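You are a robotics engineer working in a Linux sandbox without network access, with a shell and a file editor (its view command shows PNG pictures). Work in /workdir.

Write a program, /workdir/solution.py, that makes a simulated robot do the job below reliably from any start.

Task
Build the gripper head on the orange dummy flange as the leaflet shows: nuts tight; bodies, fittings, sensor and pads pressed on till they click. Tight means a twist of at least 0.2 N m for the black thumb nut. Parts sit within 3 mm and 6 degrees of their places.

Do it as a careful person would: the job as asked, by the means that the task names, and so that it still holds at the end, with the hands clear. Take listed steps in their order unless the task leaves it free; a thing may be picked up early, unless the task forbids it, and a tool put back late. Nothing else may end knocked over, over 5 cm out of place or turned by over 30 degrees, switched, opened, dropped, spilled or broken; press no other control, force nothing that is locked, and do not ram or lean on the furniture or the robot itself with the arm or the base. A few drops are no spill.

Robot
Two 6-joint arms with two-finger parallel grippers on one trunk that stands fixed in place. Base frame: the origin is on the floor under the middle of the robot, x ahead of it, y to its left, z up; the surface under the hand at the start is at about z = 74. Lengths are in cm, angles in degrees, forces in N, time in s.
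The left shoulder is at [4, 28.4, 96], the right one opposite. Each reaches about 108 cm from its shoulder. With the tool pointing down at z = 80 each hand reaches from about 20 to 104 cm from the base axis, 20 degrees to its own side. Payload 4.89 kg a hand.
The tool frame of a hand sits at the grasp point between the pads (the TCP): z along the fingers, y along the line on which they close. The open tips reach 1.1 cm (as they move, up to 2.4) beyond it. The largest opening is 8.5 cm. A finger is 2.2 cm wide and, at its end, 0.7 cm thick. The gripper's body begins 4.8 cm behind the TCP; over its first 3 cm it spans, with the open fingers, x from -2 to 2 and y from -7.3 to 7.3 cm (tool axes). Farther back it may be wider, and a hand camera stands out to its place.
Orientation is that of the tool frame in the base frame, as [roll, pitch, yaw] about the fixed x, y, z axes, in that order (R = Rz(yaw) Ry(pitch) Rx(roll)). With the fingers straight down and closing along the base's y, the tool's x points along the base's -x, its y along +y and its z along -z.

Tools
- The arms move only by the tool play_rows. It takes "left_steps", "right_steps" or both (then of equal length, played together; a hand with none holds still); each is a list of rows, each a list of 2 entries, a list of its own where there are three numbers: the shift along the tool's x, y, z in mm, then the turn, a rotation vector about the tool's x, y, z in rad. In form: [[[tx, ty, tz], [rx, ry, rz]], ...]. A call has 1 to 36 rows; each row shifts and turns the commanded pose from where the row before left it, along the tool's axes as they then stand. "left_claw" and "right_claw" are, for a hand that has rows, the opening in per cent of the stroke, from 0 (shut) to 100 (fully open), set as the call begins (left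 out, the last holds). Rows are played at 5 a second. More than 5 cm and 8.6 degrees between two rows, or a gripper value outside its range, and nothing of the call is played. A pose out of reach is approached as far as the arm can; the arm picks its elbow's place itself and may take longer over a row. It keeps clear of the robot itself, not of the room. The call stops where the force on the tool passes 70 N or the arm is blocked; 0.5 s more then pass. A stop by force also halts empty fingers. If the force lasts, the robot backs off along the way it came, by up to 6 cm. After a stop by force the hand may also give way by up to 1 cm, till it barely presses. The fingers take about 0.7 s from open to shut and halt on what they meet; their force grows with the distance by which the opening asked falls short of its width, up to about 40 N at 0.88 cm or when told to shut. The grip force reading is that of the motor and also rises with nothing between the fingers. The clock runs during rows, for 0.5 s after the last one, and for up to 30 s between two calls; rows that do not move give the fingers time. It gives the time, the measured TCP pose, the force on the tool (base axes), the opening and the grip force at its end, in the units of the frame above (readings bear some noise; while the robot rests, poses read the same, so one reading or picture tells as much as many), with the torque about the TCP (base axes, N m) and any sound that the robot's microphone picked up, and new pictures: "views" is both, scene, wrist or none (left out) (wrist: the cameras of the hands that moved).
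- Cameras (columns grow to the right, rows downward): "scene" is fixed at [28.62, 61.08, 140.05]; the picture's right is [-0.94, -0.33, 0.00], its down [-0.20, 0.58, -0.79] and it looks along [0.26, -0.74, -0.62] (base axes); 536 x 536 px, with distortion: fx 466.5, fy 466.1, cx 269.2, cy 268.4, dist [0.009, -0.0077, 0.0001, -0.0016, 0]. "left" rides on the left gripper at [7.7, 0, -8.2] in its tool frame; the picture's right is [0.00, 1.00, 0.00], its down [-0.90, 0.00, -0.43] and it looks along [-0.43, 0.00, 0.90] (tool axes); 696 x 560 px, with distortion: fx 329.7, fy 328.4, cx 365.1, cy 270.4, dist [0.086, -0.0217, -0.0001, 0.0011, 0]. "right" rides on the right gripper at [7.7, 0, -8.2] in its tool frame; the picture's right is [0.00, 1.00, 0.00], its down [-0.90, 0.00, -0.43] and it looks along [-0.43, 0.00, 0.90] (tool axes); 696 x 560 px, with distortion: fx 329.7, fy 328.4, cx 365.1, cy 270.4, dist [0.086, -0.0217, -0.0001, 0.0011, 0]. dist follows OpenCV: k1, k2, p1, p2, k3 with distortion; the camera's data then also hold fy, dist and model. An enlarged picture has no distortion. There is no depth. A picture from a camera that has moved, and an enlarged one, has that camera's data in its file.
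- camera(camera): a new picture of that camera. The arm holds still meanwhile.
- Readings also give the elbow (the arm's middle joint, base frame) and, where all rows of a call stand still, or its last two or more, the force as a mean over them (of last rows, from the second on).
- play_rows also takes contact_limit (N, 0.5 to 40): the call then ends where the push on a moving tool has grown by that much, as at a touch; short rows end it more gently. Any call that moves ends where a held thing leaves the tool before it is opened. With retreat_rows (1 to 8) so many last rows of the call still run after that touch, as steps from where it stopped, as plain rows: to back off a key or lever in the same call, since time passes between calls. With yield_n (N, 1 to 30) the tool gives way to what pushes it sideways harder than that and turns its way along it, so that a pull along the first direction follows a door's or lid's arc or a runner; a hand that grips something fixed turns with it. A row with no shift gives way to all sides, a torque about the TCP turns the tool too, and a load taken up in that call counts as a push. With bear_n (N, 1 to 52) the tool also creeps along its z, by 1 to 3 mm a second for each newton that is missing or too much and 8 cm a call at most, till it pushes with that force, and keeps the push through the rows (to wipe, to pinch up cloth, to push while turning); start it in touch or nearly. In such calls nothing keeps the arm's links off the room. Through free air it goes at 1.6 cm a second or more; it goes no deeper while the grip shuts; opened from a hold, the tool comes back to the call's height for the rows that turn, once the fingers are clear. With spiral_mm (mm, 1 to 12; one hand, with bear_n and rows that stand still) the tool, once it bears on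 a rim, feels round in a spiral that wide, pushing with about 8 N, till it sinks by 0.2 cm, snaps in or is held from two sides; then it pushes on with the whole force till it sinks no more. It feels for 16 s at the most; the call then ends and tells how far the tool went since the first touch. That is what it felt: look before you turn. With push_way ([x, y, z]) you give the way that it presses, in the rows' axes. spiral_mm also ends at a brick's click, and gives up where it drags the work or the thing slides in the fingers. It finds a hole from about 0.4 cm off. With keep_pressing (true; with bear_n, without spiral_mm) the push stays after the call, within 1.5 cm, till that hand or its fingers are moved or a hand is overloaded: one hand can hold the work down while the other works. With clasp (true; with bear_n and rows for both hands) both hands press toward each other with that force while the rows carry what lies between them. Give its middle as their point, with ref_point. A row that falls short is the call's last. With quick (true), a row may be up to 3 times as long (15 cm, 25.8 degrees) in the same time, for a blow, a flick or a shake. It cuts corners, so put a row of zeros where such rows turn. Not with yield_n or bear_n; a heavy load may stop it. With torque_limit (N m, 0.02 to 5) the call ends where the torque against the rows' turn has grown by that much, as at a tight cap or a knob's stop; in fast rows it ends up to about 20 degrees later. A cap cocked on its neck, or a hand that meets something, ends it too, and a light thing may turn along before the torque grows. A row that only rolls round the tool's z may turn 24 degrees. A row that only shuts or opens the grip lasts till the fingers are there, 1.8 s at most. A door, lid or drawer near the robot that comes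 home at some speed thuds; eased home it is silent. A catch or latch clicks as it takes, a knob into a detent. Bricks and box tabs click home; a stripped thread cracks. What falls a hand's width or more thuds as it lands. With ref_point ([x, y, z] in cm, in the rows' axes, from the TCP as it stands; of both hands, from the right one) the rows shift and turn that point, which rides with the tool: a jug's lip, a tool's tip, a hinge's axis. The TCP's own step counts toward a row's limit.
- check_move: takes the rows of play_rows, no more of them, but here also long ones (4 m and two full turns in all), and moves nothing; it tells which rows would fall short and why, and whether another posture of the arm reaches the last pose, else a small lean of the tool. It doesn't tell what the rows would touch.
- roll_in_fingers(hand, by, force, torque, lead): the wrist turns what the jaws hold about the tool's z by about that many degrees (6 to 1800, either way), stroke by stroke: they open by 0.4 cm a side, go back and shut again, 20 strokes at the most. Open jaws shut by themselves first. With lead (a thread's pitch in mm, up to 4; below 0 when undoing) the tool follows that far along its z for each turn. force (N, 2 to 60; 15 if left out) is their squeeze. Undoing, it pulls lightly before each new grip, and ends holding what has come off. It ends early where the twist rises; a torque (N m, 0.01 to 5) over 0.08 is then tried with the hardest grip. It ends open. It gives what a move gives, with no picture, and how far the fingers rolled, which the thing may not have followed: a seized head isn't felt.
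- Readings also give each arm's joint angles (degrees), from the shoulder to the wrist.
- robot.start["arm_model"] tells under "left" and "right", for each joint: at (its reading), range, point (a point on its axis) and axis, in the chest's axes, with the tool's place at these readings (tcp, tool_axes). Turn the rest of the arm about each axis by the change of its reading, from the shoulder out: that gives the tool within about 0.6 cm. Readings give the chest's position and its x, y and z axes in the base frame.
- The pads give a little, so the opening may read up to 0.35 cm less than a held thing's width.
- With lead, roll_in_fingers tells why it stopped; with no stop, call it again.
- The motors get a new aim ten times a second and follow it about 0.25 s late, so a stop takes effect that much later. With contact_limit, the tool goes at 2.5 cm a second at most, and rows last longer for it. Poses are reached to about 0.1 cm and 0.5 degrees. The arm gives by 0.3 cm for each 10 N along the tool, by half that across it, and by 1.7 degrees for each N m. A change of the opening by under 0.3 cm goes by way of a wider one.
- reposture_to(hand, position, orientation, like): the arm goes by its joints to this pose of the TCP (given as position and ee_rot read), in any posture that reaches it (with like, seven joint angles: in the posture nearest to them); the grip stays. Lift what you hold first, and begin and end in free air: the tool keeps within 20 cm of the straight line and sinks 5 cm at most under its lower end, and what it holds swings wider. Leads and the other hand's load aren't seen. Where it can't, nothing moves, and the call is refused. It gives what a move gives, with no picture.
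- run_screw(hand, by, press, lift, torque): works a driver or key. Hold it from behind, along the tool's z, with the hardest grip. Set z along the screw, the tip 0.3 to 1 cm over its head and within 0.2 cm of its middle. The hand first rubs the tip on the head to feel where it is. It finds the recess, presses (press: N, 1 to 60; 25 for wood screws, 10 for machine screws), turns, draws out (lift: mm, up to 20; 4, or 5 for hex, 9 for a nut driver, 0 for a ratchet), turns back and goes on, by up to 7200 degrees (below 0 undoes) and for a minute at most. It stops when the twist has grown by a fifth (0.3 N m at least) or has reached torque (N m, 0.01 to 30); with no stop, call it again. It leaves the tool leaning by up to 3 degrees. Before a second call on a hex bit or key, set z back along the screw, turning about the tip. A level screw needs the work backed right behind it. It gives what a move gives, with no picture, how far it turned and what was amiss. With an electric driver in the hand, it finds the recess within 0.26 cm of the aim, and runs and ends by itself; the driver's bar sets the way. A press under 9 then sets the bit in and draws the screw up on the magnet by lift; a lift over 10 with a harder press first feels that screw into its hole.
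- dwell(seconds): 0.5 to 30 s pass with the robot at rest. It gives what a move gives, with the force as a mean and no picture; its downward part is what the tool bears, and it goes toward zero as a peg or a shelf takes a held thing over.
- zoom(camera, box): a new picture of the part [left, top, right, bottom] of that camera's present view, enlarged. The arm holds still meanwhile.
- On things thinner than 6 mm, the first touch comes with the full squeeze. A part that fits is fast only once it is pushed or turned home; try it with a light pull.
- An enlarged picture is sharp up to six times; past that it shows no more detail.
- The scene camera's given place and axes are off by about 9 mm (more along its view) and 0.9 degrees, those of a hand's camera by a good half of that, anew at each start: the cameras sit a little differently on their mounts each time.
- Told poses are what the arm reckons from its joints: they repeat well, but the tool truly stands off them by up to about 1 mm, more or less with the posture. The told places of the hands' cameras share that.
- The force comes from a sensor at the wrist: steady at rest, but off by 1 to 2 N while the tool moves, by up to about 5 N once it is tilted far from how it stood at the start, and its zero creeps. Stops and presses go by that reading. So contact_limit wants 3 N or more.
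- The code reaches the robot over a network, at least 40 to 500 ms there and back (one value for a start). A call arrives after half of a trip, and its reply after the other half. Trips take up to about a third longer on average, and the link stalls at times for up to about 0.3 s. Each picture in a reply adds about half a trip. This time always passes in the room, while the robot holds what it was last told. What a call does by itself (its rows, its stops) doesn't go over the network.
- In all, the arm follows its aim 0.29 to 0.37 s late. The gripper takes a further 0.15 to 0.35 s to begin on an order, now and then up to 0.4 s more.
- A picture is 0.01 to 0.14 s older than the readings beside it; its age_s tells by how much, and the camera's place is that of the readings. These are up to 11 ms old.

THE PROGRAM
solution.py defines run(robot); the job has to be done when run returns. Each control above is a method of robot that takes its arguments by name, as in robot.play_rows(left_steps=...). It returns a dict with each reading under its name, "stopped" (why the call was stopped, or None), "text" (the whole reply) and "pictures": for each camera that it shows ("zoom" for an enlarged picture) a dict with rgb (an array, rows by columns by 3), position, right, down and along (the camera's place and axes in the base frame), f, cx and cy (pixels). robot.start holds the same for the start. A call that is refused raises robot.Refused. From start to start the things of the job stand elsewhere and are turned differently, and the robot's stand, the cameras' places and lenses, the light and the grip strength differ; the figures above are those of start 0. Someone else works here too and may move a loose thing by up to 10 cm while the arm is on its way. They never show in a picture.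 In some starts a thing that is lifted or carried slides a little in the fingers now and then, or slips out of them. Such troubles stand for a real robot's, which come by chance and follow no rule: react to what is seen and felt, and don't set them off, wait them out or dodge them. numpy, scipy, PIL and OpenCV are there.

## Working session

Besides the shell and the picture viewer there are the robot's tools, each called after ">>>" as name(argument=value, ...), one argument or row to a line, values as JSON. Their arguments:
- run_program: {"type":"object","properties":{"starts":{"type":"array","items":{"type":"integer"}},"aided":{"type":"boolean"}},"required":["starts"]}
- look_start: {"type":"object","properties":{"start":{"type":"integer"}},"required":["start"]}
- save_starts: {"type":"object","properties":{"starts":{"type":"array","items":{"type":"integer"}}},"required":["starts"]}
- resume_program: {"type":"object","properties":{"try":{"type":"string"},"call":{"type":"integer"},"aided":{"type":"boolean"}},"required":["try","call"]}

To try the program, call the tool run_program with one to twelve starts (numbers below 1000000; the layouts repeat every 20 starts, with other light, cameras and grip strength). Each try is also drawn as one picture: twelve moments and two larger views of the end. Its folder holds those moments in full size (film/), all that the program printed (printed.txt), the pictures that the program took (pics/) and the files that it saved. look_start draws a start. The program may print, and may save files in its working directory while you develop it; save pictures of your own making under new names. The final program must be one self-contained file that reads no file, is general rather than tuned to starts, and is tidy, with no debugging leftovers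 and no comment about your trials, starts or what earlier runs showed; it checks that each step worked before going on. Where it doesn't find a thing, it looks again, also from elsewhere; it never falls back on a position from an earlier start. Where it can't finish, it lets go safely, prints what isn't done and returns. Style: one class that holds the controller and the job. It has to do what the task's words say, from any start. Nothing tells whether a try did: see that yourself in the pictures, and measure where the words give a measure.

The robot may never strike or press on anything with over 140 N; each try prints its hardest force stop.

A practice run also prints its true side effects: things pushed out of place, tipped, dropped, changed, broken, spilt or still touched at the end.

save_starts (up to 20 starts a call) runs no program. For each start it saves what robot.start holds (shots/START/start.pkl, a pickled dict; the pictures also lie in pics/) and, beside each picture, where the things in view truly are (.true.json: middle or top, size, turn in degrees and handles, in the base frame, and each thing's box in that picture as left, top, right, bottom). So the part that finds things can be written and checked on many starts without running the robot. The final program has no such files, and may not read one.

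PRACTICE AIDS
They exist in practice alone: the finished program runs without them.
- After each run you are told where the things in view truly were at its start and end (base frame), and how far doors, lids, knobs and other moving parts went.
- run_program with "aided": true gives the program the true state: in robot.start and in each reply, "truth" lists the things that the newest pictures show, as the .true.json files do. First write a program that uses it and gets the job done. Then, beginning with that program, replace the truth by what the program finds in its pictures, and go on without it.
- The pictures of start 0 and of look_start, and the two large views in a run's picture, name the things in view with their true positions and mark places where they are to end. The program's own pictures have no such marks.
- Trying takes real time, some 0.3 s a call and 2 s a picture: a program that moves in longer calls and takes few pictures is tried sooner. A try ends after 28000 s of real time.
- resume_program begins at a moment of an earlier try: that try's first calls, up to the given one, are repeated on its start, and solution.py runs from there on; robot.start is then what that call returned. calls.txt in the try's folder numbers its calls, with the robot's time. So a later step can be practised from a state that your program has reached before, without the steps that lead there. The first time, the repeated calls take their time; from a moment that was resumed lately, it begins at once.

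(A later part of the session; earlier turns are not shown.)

```bash
cd /workdir; cat src/70_mount.py
```

```text
    # ---- taking up and putting down

    def visit(self, part, hand, tool, gap):
        """Brings a hand over a part, which then no longer counts as lying there, and measures it from close by."""
        self.use(hand)
        self.failed_grips.append(tool)
        if not self.travel(drawn_back(tool, APPROACH), gap, settle=2):
            self.dead_ends[hand] += 1
            raise Setback("there is no way to the part")
        view = self.look(middle_of(part), part.form.radius + 3)
        self.forget(part)
        seen = measure([view], part.kind, part.pose, self.things(), 0.6)
        NOTE("take", view, seen, part)
        unmoved = part.kind not in FLAT and seen.match.edges > 0.45 and distance(seen.pose, part.pose) < 0.25
        if not seen.sure and not unmoved:
            raise Setback("the part is not where it was")
        return settled(seen)

    def lift(self, length):
        """Takes the hand up or, where there is more room that way, back along its fingers."""
        stops = np.linspace(1, length, int(length))
        paths = [np.array([away(self.tool(), stop) for stop in stops]) for away in (raised, drawn_back)]
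        rooms = [min(*self.room(self.hand, path, self.gap(), self.things(), self.load), 0.3) for path in paths]
        return self.follow(paths[np.argmax(rooms)], settle=1, contact_limit=20)

    def nudge(self, plan):
        """Slides a part that cannot be gripped a little way over the table."""
        self.visit(plan.part, plan.hand, plan.start, 3)
        self.play([STILL], 0)
        if self.glide(plan.start, 0.5, contact_limit=5) or distance(self.tool(), plan.start) < 0.3:
            self.glide(moved_to(plan.end, [*plan.end[:2, 3], self.tool()[2, 3]]), 0.4, contact_limit=8)
            self.glide(shift(*0.6 * unit((plan.start - plan.end)[:3, 3])) @ self.tool(), 0.4)
        self.lift(APPROACH)
        self.search(plan.end[:3, 3])

    def take(self, plan):
        """Grips a part and lifts it."""
        part = plan.part
        pose = self.visit(part, plan.hand, plan.take, plan.opening)
        tool = nearest_alike(part.kind, pose, plan.take @ inverse(plan.approach)) @ plan.approach
        self.glide(drawn_back(tool, APPROACH))
        if not self.glide(tool, 0.5, contact_limit=5) and distance(self.tool(), tool) > 0.3:
            raise Setback("the fingers met something")
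        self.play([STILL], 0)
        if not min(plan.width, plan.span) - 0.5 < self.gap() < max(plan.width, plan.span) + 0.3:
            self.play([STILL], plan.opening)
            raise Setback("the fingers did not close on the part")
        grip = shift(*apply(inverse(self.tool()), tool[:3, 3]) * [1, 0, 1]) @ plan.grip
        self.load = Record(kind=part.kind, form=part.form, grip=grip, gripped=grip, width=plan.width)
        lifted = self.lift(APPROACH)
        self.check_load()
        if not lifted and distance(self.tool(), tool) < 4:
            self.glide(tool, 0.5, contact_limit=5)
            self.let_go(plan.opening)
            raise Setback("the part is caught")
        self.failed_grips.pop()

    def check_load(self):
        if "left the tool" in (self.reply["stopped"] or ""):
            self.play([STILL] * 2, 0)
        if self.gap() < 0.3:
            self.load = None
            raise Setback("the part slipped out of the fingers")

    def carry(self, goal):
        arrived = self.travel(goal, settle=2)
        self.check_load()
        if not arrived:
            self.dead_ends[self.hand] += 1
            raise Setback("there is no way to carry the part")

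    def aim(self, goal):
        """The tool pose, near the present one, that has the load in the goal's pose."""
        return nearest_alike(goal.kind, goal.pose, self.tool() @ self.load.grip) @ inverse(self.load.grip)

    def sight(self, goal, views):
        """Measures how the load lies in the fingers, and, from this view and the last, where its seat is."""
        load = self.load
        middle, entry = apply(self.tool() @ load.grip, load.form.middle), apply(goal.pose, [0, 0, goal.depth])
        view = self.look((middle + entry) / 2, load.form.radius + 3)
        view.screens = [Record(form=hand_shape(load.width + 0.2), pose=view.tool)]
        held = find_held(view, load.kind, load.gripped)
        NOTE("slid" if hasattr(held, "slid") else "held", view, held, Record(pose=view.tool @ load.gripped))
        load.grip = inverse(view.tool) @ held.pose
        view.screens.append(held)
        views.append(view)
        if goal.host:
            host = goal.host
            expected = self.flanges[self.hand] @ host.place
            others = [thing for thing in self.things(host) if not thing.form is host.form is FLANGE]
            spread = [0.3, 0.3, 0.06, 0.3, 0.3, 2]
            found = fit(views[-2:], host.form, expected, spread, (0.3, 0.2, 0.12, 0.08, 0.06), others)
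            NOTE("host", view, Record(kind=host.kind, form=host.form, pose=found, match=agreement([view], host.form, found, others)), Record(pose=expected))
            goal.pose, goal.seen_by = found @ inverse(host.place) @ goal.place, self.hand

    def hover(self, goal, views):
        """Brings the load just over its goal, looking until it is there."""
        for _ in range(4):
            self.sight(goal, views)
            tool = self.aim(goal)
            above = shift(z=goal.depth + 0.4) @ tool
            if self.room(self.hand, np.array([above, tool]), self.load.width, self.things()).min() < -0.25:
                raise Setback("the part lies badly in the fingers")
            if is_near(self.tool(), above, 0.35, 2):
                break
            self.glide(above, 0.7, settle=1, contact_limit=6)
            self.check_load()
        return tool

    def lower(self, tool, depth):
        """Lowers the load to a tool pose till it touches, slowly at the rim.  Tells how much higher it stays."""
        heights = np.r_[depth + np.r_[0.35, 0.35, np.arange(0.25, -0.4, -0.08)], np.arange(depth - 0.5, -0.6, -0.2)]
        self.follow([shift(z=z) @ tool for z in heights], contact_limit=4)
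        self.check_load()
        return self.measured()[2, 3] - tool[2, 3]

    def let_go(self, gap):
        self.play([STILL], gap)
        self.load = None
        self.lift(5)

    def set_down(self, plan):
        place = plan.goal
        place.pose = plan.put @ plan.grip
        self.carry(shift(z=2) @ plan.put)
        self.lower(self.hover(place, []) if plan.span == plan.width and place.kind not in FLAT else plan.put, 0)
        self.let_go(plan.release)
        self.search(middle_of(place))

    # ---- putting a part on

    def clicks_due(self, *seats):
        """How many more catches have to be heard to take for the mounted parts and these to be fast."""
        return sum(seat.kind in CLICKING for seat in [*self.mounted, *seats]) - self.clicks

    def insert(self, seat):
        """Feels for the seat and presses the load in."""
        views, rims = [], []
        for along, across in PECKS:
            tool = self.hover(seat, views)
            self.goal = tool
            tool = shift(*(along * np.cross(UP, tool[:3, 1]) + across * tool[:3, 1])) @ tool
            rims.append(self.press(seat, tool) - seat.depth)
            if rims[-1] < -0.55:
                return
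            if len(rims) > 1 and min(rims[-2:]) > 0.2:
                self.load.gripped = shift(*-min(rims[-2:]) * tool[2, :3]) @ self.load.grip
                rims.clear()
            self.glide(shift(z=seat.depth + 0.45 + max(rims[-1:] + [0])) @ tool, 0.3, settle=1)
            self.check_load()
        raise Setback("the part does not go in")

    def press(self, seat, tool):
        """Lowers the load and, if it enters the seat, presses harder step by step.  Tells how much higher it stays."""
        clicks = self.clicks
        height = self.lower(tool, seat.depth)
        for force, entered in ((7, 0.1), (10, 0.55), (15, 0.55)):
            if seat.kind in CLICKING:
                home = self.clicks > clicks or height < -0.15
            else:
                home = height < (0.95 if seat.kind == "nut" else 0.25)
            if home or height > seat.depth - entered:
                break
            here, downs = moved_to(tool, self.measured()[:3, 3]), np.r_[0, np.arange(0, height + 0.8, 0.1)]
            self.follow([shift(z=-down) @ here for down in downs], contact_limit=force)
            self.check_load()
            height = self.measured()[2, 3] - tool[2, 3]
        return height

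    def stroke(self, seat, degrees, pace, gap, torque):
        """Grips a nut afresh and turns it on.  Tells whether the twist rose to the torque."""
        def roll(total, step, sink):
            count = int(abs(total) / step) + 1
            return [np.array([0, 0, sink / count, 0, 0, np.radians(total / count)])] * count

        arm, width = self.arms[self.hand], HOLDS["nut"][0][0]
        tool = tool_pose(apply(seat.pose, [0, 0, 0.45 + tip_reach(width)]), tool_numbers(arm, self.tool())[3])
        self.play([STILL], width + 0.9)
        if not is_near(self.tool(), tool, 0.4, 2):
            self.glide(tool, 0.5, contact_limit=8)
        back = roll(postures(arm, tool[None]).spin[0] - degrees / 2, 23, 0)
        self.play([untwist(inverse(self.tool()) @ tool)] + back)
        self.play([STILL], gap)
        if abs(self.gap() - width) > 0.3:
            raise Setback("the nut is not on its stud")
        return "torque" in self.play(roll(degrees, pace, NUT_LEAD * degrees / 360), torque_limit=torque)

    def reach_down(self, tools, gap, seat):
        """Brings a hand over the first of the tool poses at a seat that it has room for, and returns that pose."""
        options = [(min(room, 0.6) - 0.01 * rank - 0.2 * (hand != self.hand), hand, tool) for hand in self.flanges
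                   for placed in [self.flanges[hand] @ inverse(self.flanges[seat.seen_by]) @ tools]
                   for rank, (tool, room) in enumerate(zip(placed, self.room(hand, placed, gap, self.things(seat))))]
        merit, hand, tool = max(options, key=lambda option: option[0])
        self.use(hand)
        if merit < -1 or not self.travel(shift(z=5) @ tool, gap, settle=2):
            raise Setback("there is no way to the part")
        seat.pose, seat.seen_by = self.flanges[hand] @ inverse(self.flanges[seat.seen_by]) @ seat.pose, hand
        return tool

    def tighten(self, seat):
        """Runs a nut down with a light grip, then tightens it with the hardest, well past the twist that is asked."""
        self.reach_down(tool_pose(apply(seat.pose, [0, 0, 3]))[None], 3.5, seat)
        any(self.stroke(seat, 316, 20, 2.1, 0.1) for _ in range(10))
        if not any(self.stroke(seat, 100, 3, 0, 0.24) for _ in range(5)):
            raise Setback("the nut does not get tight")
        self.stroke(seat, 50, 2, 0, 0.36)
        self.let_go(3.4)

    def push_home(self, seat, force):
        """Presses on a part that stands in its seat with the shut finger tips."""
        top = apply(seat.pose, [0, 0, seat.form.corners[:, 2].max()])
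        tools = np.array([tool_pose(top, heading(seat.pose) + yaw, (0, -tilt)) @ shift(z=-tip_reach(0) - tilt / 80)
                          for tilt in (0, 8, 16) for yaw in (-90, 0, 180, 90)])
        tool = self.reach_down(tools, 0, seat)
        if self.glide(shift(z=0.7) @ tool, 0.3, settle=1, contact_limit=force):
            self.glide(shift(z=-0.8) @ tool, 0.06, contact_limit=force)
        self.glide(shift(z=5) @ self.tool(), 1.0)
        self.play([STILL], 4)

    def height_in(self, seat, views, rises=(0,)):
        """How far above its place the views show a part in a seat, or None if they show none there."""
        others, spread, found = self.things(seat), [0.06, 0.06, 0.3, 1, 1, 3], []
        for rise in rises:
            pose = fit(views, seat.form, shift(z=rise) @ seat.pose, spread, (0.3, 0.2, 0.12, 0.08), others)
            match = agreement(views, seat.form, pose, others, 0.1 * (len(views) > 1))
            NOTE("done", views[-1], Record(kind=seat.kind, form=seat.form, pose=pose, match=match), seat)
            x, y, z = apply(inverse(seat.pose), pose[:3, 3])
            if min(match.edges, match.explained, match.colours + 0.15) > 0.5 and np.hypot(x, y) < 0.3:
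                found.append((match.merit, z))
        return max(found)[1] if found else None

    def inspect(self, seat):
        """Looks at a seat from three sides for a part in it.  Gives its height as height_in does."""
        views = self.views_round(middle_of(seat), 24, seat.form.radius + 3)
        return self.height_in(seat, views, np.arange(0, seat.depth - 0.3, 0.4))

    def is_down(self, seat):
        """Whether the part in a seat is seen to be right down."""
        height = self.height_in(seat, [self.look(middle_of(seat), seat.form.radius + 3)])
        if height is None or height > SEATED:
            height = self.inspect(seat)
        if height is None:
            raise Setback("the part does not sit in its place")
        return height < SEATED

    def make_fast(self, seat):
        """Finishes a part that stands in its seat, and counts it as mounted once it is seen and heard to be home."""
        if seat.kind == "nut":
            self.tighten(seat)
        for force in (6, 10, 14, None):
            if self.is_down(seat) and (self.clicks_due(seat) <= 0 or not force):
                self.mounted.append(seat)
                return
            if not force or seat.kind == "nut":
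                raise Setback("the part does not go right down")
            self.push_home(seat, force)

    def uppermost(self):
        """The mounted parts that bear no other, the latest first."""
        hosts = [seat.host for seat in self.mounted]
        return [seat for seat in self.mounted[::-1] if seat.kind != "plate" and not is_among(seat, hosts)]

    def close_catches(self):
        """Presses on one part after the other for as long as a catch was heard to let go and not to take again."""
        for seat in self.uppermost():
            if self.clicks_due() > 0 and seat.kind != "nut":
                self.push_home(seat, 10)
        self.unheard += max(self.clicks_due(), 0)
        self.clicks += self.clicks_due()

    def mount(self, plan):
        seat = plan.goal
        self.carry(shift(z=seat.depth + 3.6) @ plan.put)
        self.insert(seat)
        self.let_go(plan.release)
        self.goal = None
        self.make_fast(seat)

    # ---- the whole job

    def free_hand(self):
        """Lifts the working hand clear, and lays what it holds on the mat."""
        self.goal = None
        if not self.load and self.reply[f"{self.hand}_grip_force"] > 2 and self.gap() > 0.3:
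            self.play([STILL], self.gap() + 0.8)
        self.lift(max(MAT_LEVEL + 11 - self.tool()[2, 3], 4))
        load = self.load
        if load:
            for place in self.free_places(load):
                poses = alike(load.kind, place.pose)
                put = self.rate(self.hand, poses, inverse(load.grip)[None], [load.width], self.things())
                if self.gap() < 0.3:
                    break
                if np.isfinite(put.costs[0]) and self.travel(shift(z=4) @ put.tools[0]):
                    self.glide(shift(z=-1) @ put.tools[0], 0.2, contact_limit=4)
                    break
            self.let_go(self.gap() + 0.8)

    def recover(self, seat):
        """After a setback: empties the hand, and finds what is missing, be it in the seat."""
        self.free_hand()
        point = self.tool()[:3, 3]
        at_seat = np.linalg.norm(point[:2] - seat.pose[:2, 3]) < 4
        if not at_seat:
            self.search(point)
        if seat.kind in self.missing() and self.inspect(seat) is not None:
            self.make_fast(seat)
        elif at_seat:
            self.search(point)

    def advance(self, seat):
        """Does the next thing toward filling a seat."""
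        plan = self.choose(seat)
        PLAN(seat, plan)
        if plan:
            self.take(plan)
            (self.mount if plan.goal is seat else self.set_down)(plan)
            return
        parts = [part for part in self.loose if part.kind == seat.kind]
        plan = cheapest(self.plan_push(part, push) for part in parts for push in pushes(part))
        if not plan:
            raise Setback("the part cannot be reached" if parts else "no such part is found")
        self.nudge(plan)

    def build(self, seat, step):
        """Brings a part to a seat and makes it fast there, making good what goes wrong on the way."""
        reason = "it took too many steps"
        self.dead_ends.clear()
        for _ in range(ATTEMPTS):
            try:
                step(seat)
                step = self.advance
            except Setback as setback:
                P("!!", setback)
                step, reason = self.recover, setback
            if is_among(seat, self.mounted):
                return
        raise Setback(f"the {seat.kind} could not be put on: {reason}")

    def check_over(self):
        """Looks once more at the parts on top, and puts on again any that has come off."""
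        for seat in self.uppermost():
            view = self.look_at(middle_of(seat), 22, seat.form.radius + 3, list(self.flanges))
            height = self.height_in(seat, [view]) if view else None
            if height is None or height > SEATED:
                height = self.inspect(seat)
            if height is None or height > SEATED:
                self.mounted = [other for other in self.mounted if other is not seat]
                self.build(seat, self.recover if height is None else self.make_fast)

    def park(self):
        """Lets go of anything held and takes both hands clear."""
        if self.hand and self.rests:
            if self.load or self.tool()[2, 3] < MAT_LEVEL + 18:
                self.free_hand()
            for self.hand in (self.hand, HANDS[self.hand == "left"]):
                self.travel(self.rests[self.hand], STROKE)

    def run(self):
        try:
            self.find_bench()
            self.choose_rests()
            self.survey()
            if self.missing():
                self.search(apply(self.bench, [7, 0, 0]))
            for seat in self.seats:
                self.build(seat, self.advance)
                self.close_catches()
            self.check_over()
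            self.close_catches()
        except Setback as setback:
            left = ", ".join(seat.kind for seat in self.open_seats())
            print(f"Stopped because {setback}.  Not mounted: {left or 'nothing'}.")
        finally:
            self.park()
        if self.unheard:
            print(f"{self.unheard} of the parts sit in their places but were not heard to click.")
```

```bash
cd /workdir; cat src/50_motion.py
```

```text
# -------------------------------------------------------------------------------------------- the job

HANDS = ("left", "right")
STILL = np.zeros(6)
APPROACH = 7.5
ATTEMPTS = 30
SEATED = 0.3

# Where to try next when a part lands on the rim of its seat: along the finger pads, and across them.
PECKS = [(0, 0)] + sorted(((0.08 * i + 0.04 * (j % 2), 0.07 * j) for i in range(-4, 5) for j in range(-2, 3)),
                          key=lambda peck: np.hypot(peck[0], 1.6 * peck[1]))[:27]


def rounded(step):
    return np.r_[np.round(step[:3], 2), np.round(step[3:], 4)]


class Setback(Exception):
    """A step did not work and has to be made good."""


class GripperHeadJob:
    """Holds the robot, what is known of the bench, and the steps of the job."""

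    def __init__(self, robot):
        self.robot = robot
        self.reply = robot.start
        self.commanded = {hand: self.measured(hand) for hand in HANDS}
        self.clicks = 0
        self.unheard = 0
        self.arms = {hand: arm_of(robot.start, hand) for hand in HANDS}
        self.corrections = {hand: np.eye(4) for hand in HANDS}
        self.rests = {}
        self.seats = leaflet_seats()
        self.bench = None
        self.flanges = {}
        self.leaflet = None
        self.loose = []
        self.mounted = []
        self.failed_grips = []
        self.dead_ends = Counter()
        self.load = None
        self.hand = None

    # ---- the robot

    def call(self, name, **arguments):
        """Calls a control of the robot, keeps its readings, and counts the catches that are heard to take or let go."""
        try:
            reply = getattr(self.robot, name)(**arguments)
        except self.robot.Refused as refusal:
            raise Setback(f"the robot refused {name}: {refusal}") from refusal
        for heard in re.findall(r"heard: (.*)", reply.get("text") or ""):
            self.clicks += heard.count("snap") - heard.count("pop")
        if name not in ("camera", "zoom"):
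            self.reply = reply
        return reply

    def measured(self, hand=None):
        hand = hand or self.hand
        pose = shift(*self.reply[f"{hand}_position"])
        pose[:3, :3] = Rotation.from_euler("xyz", self.reply[f"{hand}_ee_rot"], degrees=True).as_matrix()
        return pose

    def tool(self, hand=None):
        return self.commanded[hand or self.hand]

    def gap(self, hand=None):
        return float(np.clip(self.reply[f"{hand or self.hand}_finger_gap"], 0, STROKE))

    def play(self, steps, gap=None, **options):
        """Plays steps of the working tool, rounded as the robot rounds them.  Returns why it stopped, if it did."""
        steps = [rounded(step) for step in steps]
        options[f"{self.hand}_steps"] = [[(10 * step[:3]).tolist(), step[3:].tolist()] for step in steps]
        if gap is not None:
            options[f"{self.hand}_claw"] = float(np.clip(100 * gap / STROKE, 0, 100))
        stopped = self.call("play_rows", **options)["stopped"] or ""
        at_limit = "row's line" in stopped
        rows = int(re.search(r"row (\d+)", stopped)[1]) if at_limit else len(steps)
        tool = np.linalg.multi_dot([self.tool()] + [twist(step) for step in steps[:rows]])
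        if at_limit and "torque" not in stopped:
            way = unit(steps[rows - 1][:3])
            tool = tool @ shift(*way * (way @ apply(inverse(tool), self.measured()[:3, 3])))
        on_course = (at_limit or not stopped) and is_near(tool, self.measured(), 0.5 if stopped else 0.8, 2)
        self.commanded[self.hand] = tool if on_course else self.measured()
        return stopped

    def follow(self, poses, gap=None, settle=0, **options):
        """Leads the tool through the poses, one a row.  Tells whether it got to the last."""
        poses = list(poses) + [poses[-1]] * settle
        for first in range(0, len(poses), 36):
            tool, steps = self.tool(), []
            for pose in poses[first:first + 36]:
                steps.append(rounded(untwist(inverse(tool) @ pose)))
                tool = tool @ twist(steps[-1])
            if self.play(steps, gap, **options) or not is_near(self.measured(), tool, 0.8, 2):
                return False
        return True

    def glide(self, goal, step=1.5, **options):
        """A straight move."""
        arm = self.arms[self.hand]
        start, end = tool_numbers(arm, self.tool()), tool_numbers(arm, goal)
        end[3] = start[3] + (end[3] - start[3] + 180) % 360 - 180
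        return self.follow(sweep(start, end, step), **options)

    def look(self, point=None, radius=None):
        """A view from the working hand's camera, enlarged round a point if one is given."""
        if point is None:
            picture = self.call("camera", camera=self.hand)["pictures"][self.hand]
        else:
            lens = self.robot.start["pictures"][self.hand]
            size = np.array(lens["rgb"].shape[1::-1])
            local = apply(inverse(self.tool() @ CAMERA_MOUNT @ self.corrections[self.hand]), point)
            depth = max(local[2], 3.0)
            half = np.clip(lens["f"] * radius / depth, 60, size / 2)
            middle = np.clip(lens["f"] * local[:2] / depth + [lens["cx"], lens["cy"]], half, size - half)
            box = np.rint(np.r_[middle - half, middle + half]).astype(int).tolist()
            picture = self.call("zoom", camera=self.hand, box=box)["pictures"]["zoom"]
        return self.hand_view(self.hand, picture)

    def hand_view(self, hand, picture):
        tool = self.commanded[hand] = told_camera(picture) @ inverse(CAMERA_MOUNT)
        view = view_of(picture, self.corrections[hand], [Record(form=hand_shape(self.gap(hand)), pose=tool)])
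        view.tool = tool
        return view

    # ---- keeping clear

    def on_bench(self, *forms):
        if self.bench is None:
            return []
        leaflet = self.leaflet or Record(form=LEAFLET_RANGE, pose=self.bench)
        return [leaflet if form is LEAFLET else Record(form=form, pose=self.bench) for form in forms]

    def things(self, *left_out):
        """All that stands on the bench."""
        parts = [part for part in self.loose + self.mounted if not is_among(part, left_out)]
        return self.on_bench(FLANGE, RACKS, LEAFLET, MACHINE) + parts

    def as_drawn(self, seat):
        """The part in a seat as the leaflet places it, free of the errors of measuring."""
        return Record(form=seat.form, pose=self.bench @ seat.place)

    def arm_room(self, hand, tools, idle=None):
        """For each tool pose, how far the arm's links stay from everything; below zero if it is out of reach."""
        posture = postures(self.arms[hand], tools)
        room = clearance(posture.balls[:, :-3], self.on_bench(WALL, MACHINE, LEAFLET, TABLE_TOP), 6) - 0.6
        room = np.minimum(room, posture.balls[:, :17, 2].min(axis=1) - MAT_LEVEL - 7)
        body = carried(tools, hand_balls(STROKE)[-7:])
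        room = np.minimum(room, balls_apart(body, posture.balls[:, -10:]) - 2)
        other = HANDS[hand == "left"]
        idle = self.rests.get(other) if idle is None else idle
        if idle is not None:
            theirs = np.concatenate([postures(self.arms[other], idle[None]).balls,
                                     carried(idle[None], np.r_[hand_balls(STROKE)[-7:], [[0, 0, -4, 7]]])], axis=1)
            room = np.minimum(room, balls_apart(np.concatenate([body, posture.balls[:, :17]], axis=1), theirs) - 3)
        return np.where(posture.reached, room, -9.0)

    def room(self, hand, tools, gap, things, load=None, idle=None):
        """For each tool pose, how far arm, hand and load stay from the things and the furniture."""
        balls = hand_balls(gap)
        if load is not None:
            points = apply(load.grip, load.form.cloud)
            balls = np.vstack([balls, np.c_[points, np.zeros(len(points))][::1 + len(points) // 300]])
        fixed = self.on_bench(WALL, TABLE_TOP) + [Record(form=STAND, pose=np.eye(4))]
        rooms = []
        for some in np.array_split(tools, 1 + len(tools) // 500):
            placed = np.concatenate([carried(some, balls), postures(self.arms[hand], some).balls[:, 6:17]], axis=1)
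            rooms.append(np.minimum(clearance(placed, things + fixed), self.arm_room(hand, some, idle) + 1))
        return np.concatenate(rooms)

    def route(self, goal, gap):
        """Tool poses that lead to the goal clear of everything, by way of higher places if need be."""
        arm, things, idle = self.arms[self.hand], self.things(), self.tool(HANDS[self.hand == "left"])

        def room(tools):
            return self.room(self.hand, tools, gap, things, self.load, idle)

        @functools.lru_cache(maxsize=None)
        def margin(a, b):
            """The least room between two stops, not counting where it is no tighter than at the route's near end."""
            tools = sweep(stops[a], stops[b], 1.2, 4)
            apart = np.linalg.norm(tools[:, None, :3, 3] - ends[:, :3, 3], axis=2)
            rooms, excused = room(tools), (tightness - 0.15 + 0.04 * np.maximum(apart - 12, 0)).min(axis=1)
            return min(rooms[rooms < excused], default=3) if postures(arm, tools[2:]).reached.all() else -9

        ends = np.array([self.tool(), goal])
        tightness = room(ends)
        start, end = (tool_numbers(arm, pose) for pose in ends)
        stops, firsts, lasts = [start, end], [0], [1]
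        for numbers, chosen in ((start, firsts), (end, lasts)):
            inward = unit((arm.base - numbers[:3]) * [1, 1, 0] - [0, arm.base[1], 0])
            for height, back, level in itertools.product((88, 93, 99, 106, 119), (0, 4, 12, 25), (1, 0)):
                if height > numbers[2] - 6 and (level or back):
                    chosen.append(len(stops))
                    stops.append(np.r_[(numbers[:3] + back * inward)[:2], height, numbers[3], level * numbers[4:]])
        weights = np.array([1, 1, 1, 0.2, 0.3, 0.3])
        ways = [list(dict.fromkeys([0, a, b, 1])) for a in firsts for b in lasts]
        ways.sort(key=lambda way: np.linalg.norm(np.diff([stops[k] for k in way], axis=0) * weights, axis=1).sum())
        for (wanted, pace), way in itertools.product([(2, 2.5 if self.load else 3.5), (0.8, 1.5)], ways):
            pairs = list(zip(way, way[1:]))
            if all(margin(*pair) >= wanted for pair in pairs[::2] + pairs[1::2]):
                return np.concatenate([sweep(stops[a], stops[b], pace, 7) for a, b in pairs])
        return None

    def travel(self, goal, gap=None, settle=1):
        poses = self.route(goal, max(self.gap(), gap or 0))
        return poses is not None and self.follow(poses, gap, settle)

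    def choose_rests(self):
        """Where each arm waits while the other works: high up, so that the other can pass below it."""
        for hand, side in zip(HANDS, (1, -1)):
            tools = np.array([tool_pose([x, side * y, 124]) for y in (40, 33, 26, 20) for x in (50, 43, 36)])
            self.rests[hand] = tools[np.argmax(np.minimum(self.room(hand, tools, STROKE, self.things()), 2.9))]

    def use(self, hand):
        """Makes a hand the working one, after sending the other to its rest."""
        if hand != self.hand:
            self.hand = HANDS[hand == "left"]
            if distance(self.tool(), self.rests[self.hand]) > 2:
                self.travel(self.rests[self.hand], settle=0)
            self.hand = hand

    def viewpoints(self, hand, point, away, yaw=None, tilt=(0, 0)):
        """Free tool poses from which the camera sees a point past the fingers, each with its cost, best first."""
        arm = self.arms[hand]
        if yaw is None:
            yaw = 0.5 * np.degrees(np.arctan2(point[1] - arm.base[1], point[0] - arm.base[0]))
        aim = shift(*(-CAMERA_MOUNT[:3, 3] - away * unit(np.array([-0.16, 0, 1]))))
        leans = (0, -12, 12, -24, 24, -38, 38)
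        options = np.array(list(itertools.product((0, -30, 30, -70, 70), leans, leans)), float)
        tools = np.array([tool_pose(point, yaw + option[0], option[1:] + tilt) @ aim for option in options])
        costs = np.linalg.norm(options * [0.3, 1, 1], axis=1)
        order = [k for k in np.argsort(costs)[self.arm_room(hand, tools)[np.argsort(costs)] > 1][:30]]
        free = self.room(hand, tools[order], STROKE, self.things()) > 1.9 if order else []
        return [(costs[k], tools[k]) for k, fine in zip(order, free) if fine]

    def look_at(self, point, away, radius, hands=HANDS, **bearing):
        """Takes the handiest camera to where it sees a point well.  Returns the view, or None."""
        options = [(cost + 8 * (hand != self.hand), hand, tool) for hand in hands
                   for cost, tool in self.viewpoints(hand, point, away, **bearing)[:3]]
        for _, hand, tool in sorted(options, key=lambda option: option[0]):
            self.use(hand)
            if self.travel(tool, STROKE, settle=2):
                return self.look(point, radius)
        return None

    # ---- finding things

    def find_bench(self):
        """Finds the flange in the first pictures, or else while the hands look about."""
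        pictures = self.robot.start["pictures"]
        self.bench = find_flange([view_of(pictures["scene"], np.eye(4))]
                                 + [self.hand_view(hand, pictures[hand]) for hand in HANDS])
        for x, (self.hand, side) in itertools.product((55, 42, 68), zip(HANDS, (1, -1))):
            if self.bench is None and self.travel(tool_pose([x, 22 * side - 8, 114])):
                scene = view_of(self.call("camera", camera="scene")["pictures"]["scene"], np.eye(4))
                self.bench = find_flange([self.look(), scene])
        self.hand = None
        if self.bench is None:
            raise Setback("the flange is not found")

    def calibrate_camera(self, hand, away):
        """Looks at the flange from several sides to learn how the hand's camera sits."""
        views = []
        for yaw, tilt in ((-75, (0, 0)), (0, (0, -28)), (0, (0, 8)), (75, (0, 0))):
            view = self.look_at(apply(self.bench, [0, 0, 3]), away, 15, [hand], yaw=yaw, tilt=tilt)
            views += [view] if view else []
        flange, correction = calibrate(views, self.bench, self.corrections[hand])
        if len(views) < 3 or agreement(views, FLANGE, flange).edges < 0.7:
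            return False
        self.flanges[hand], self.corrections[hand] = flange, correction
        poses = list(self.flanges.values())
        self.bench = shift(*np.mean(poses, axis=0)[:2, 3], MAT_LEVEL) @ turn("z", heading(np.mean(poses, axis=0)))
        for seat in self.open_seats():
            seat.pose, seat.seen_by = flange @ seat.place, hand
        return True

    def views_of(self, places):
        views = [self.look_at(apply(self.bench, [x, y, 1]), 33, 17.5, list(self.flanges)) for x, y in places]
        return [view for view in views if view]

    def views_round(self, point, away, radius, tilts=((22, 0), (0, -30), (-22, 0))):
        """Views of a point from several sides."""
        views = [self.look_at(point, away, radius, list(self.flanges), tilt=tilt) for tilt in tilts]
        return [view for view in views if view]

    def open_seats(self):
        return [seat for seat in self.seats if not is_among(seat, self.mounted)]

    def missing(self):
        """The kinds of the parts that are needed and whose places are not known."""
        needed, known = (Counter(part.kind for part in parts) for parts in (self.open_seats(), self.loose))
        return list((needed - known).elements())

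    def review(self, views, anywhere=False):
        """Forgets the loose parts whose places the views show empty, and adds the missing ones that they show.

        Those are sought on the table or, with anywhere, also on top of what stands there."""
        for part in list(self.loose):
            match = measure(views, part.kind, part.pose, self.things(part)).match
            if match.length > 5 * part.form.radius and match.edges < 0.4:
                self.forget(part)
                P("   forgot", part.kind, fm(middle_of(part)), round(match.edges, 2))
        things = self.things()
        supports = [thing for thing in things if anywhere and is_among(thing.form, BROAD)]
        for part in find_parts(views, self.bench, things, self.missing(), supports):
            part.pose = grounded(part, self.bench)
            self.loose.append(part)
            NOTE("found", views[-1], part, part)
        for part in self.loose:
            if part.kind == "pad" and not is_among(part, things) and (self.mounted or is_lying(part.pose)):
                self.find_socket(part)

    def find_socket(self, pad):
        """Looks all round a pad that may have tumbled, as only its socket tells which way it lies."""
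        views = self.views_round(middle_of(pad), 24, 5, ((-35, 0), (0, 35), (35, 0), (0, -35)))
        found = [measure(views, "pad", pad.pose @ tumble, self.things(pad)) for tumble in PAD_TUMBLES]
        P("   socket", len(views), [(round(lean(one.pose)), round(one.match.merit, 1)) for one in found])
        pad.pose = grounded(max(found, key=lambda one: one.match.merit + 0.3 * (lean(one.pose) < 20)), self.bench)

    def forget(self, part):
        self.loose = [other for other in self.loose if other is not part]

    def survey(self):
        """Looks over the whole bench for the parts."""
        views = []
        for hand, places in (("right", [(0, -16), (0, -33), (18, -35), (-17, -33), (-17, -16), (-17, 1), (0, 1)]),
                             ("left", [(0, 18), (18, 24), (0, 33), (-17, 35), (-17, 18)])):
            if hand not in self.flanges and not any(self.calibrate_camera(hand, away) for away in (28, 34, 24)):
                continue
            views += self.views_of(places)
        if not views:
            raise Setback("the flange cannot be measured")
        self.leaflet = find_leaflet(views, self.bench, self.leaflet)
        self.review(views)
        if self.missing():
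            self.review(views, True)

    def search(self, point):
        """Looks for missing parts round a point, then over the whole bench, then from close by round the flange."""
        self.review(self.views_round(np.r_[point[:2], MAT_LEVEL + 1], 29, 23 if "beam" in self.missing() else 14), True)
        if self.missing():
            self.survey()
        for x, y in ((5, -10), (5, 10), (-4, 0), (0, -27), (6, 0)):
            if self.missing():
                self.review(self.views_round(apply(self.bench, [x, y, 1]), 27, 12), True)
```

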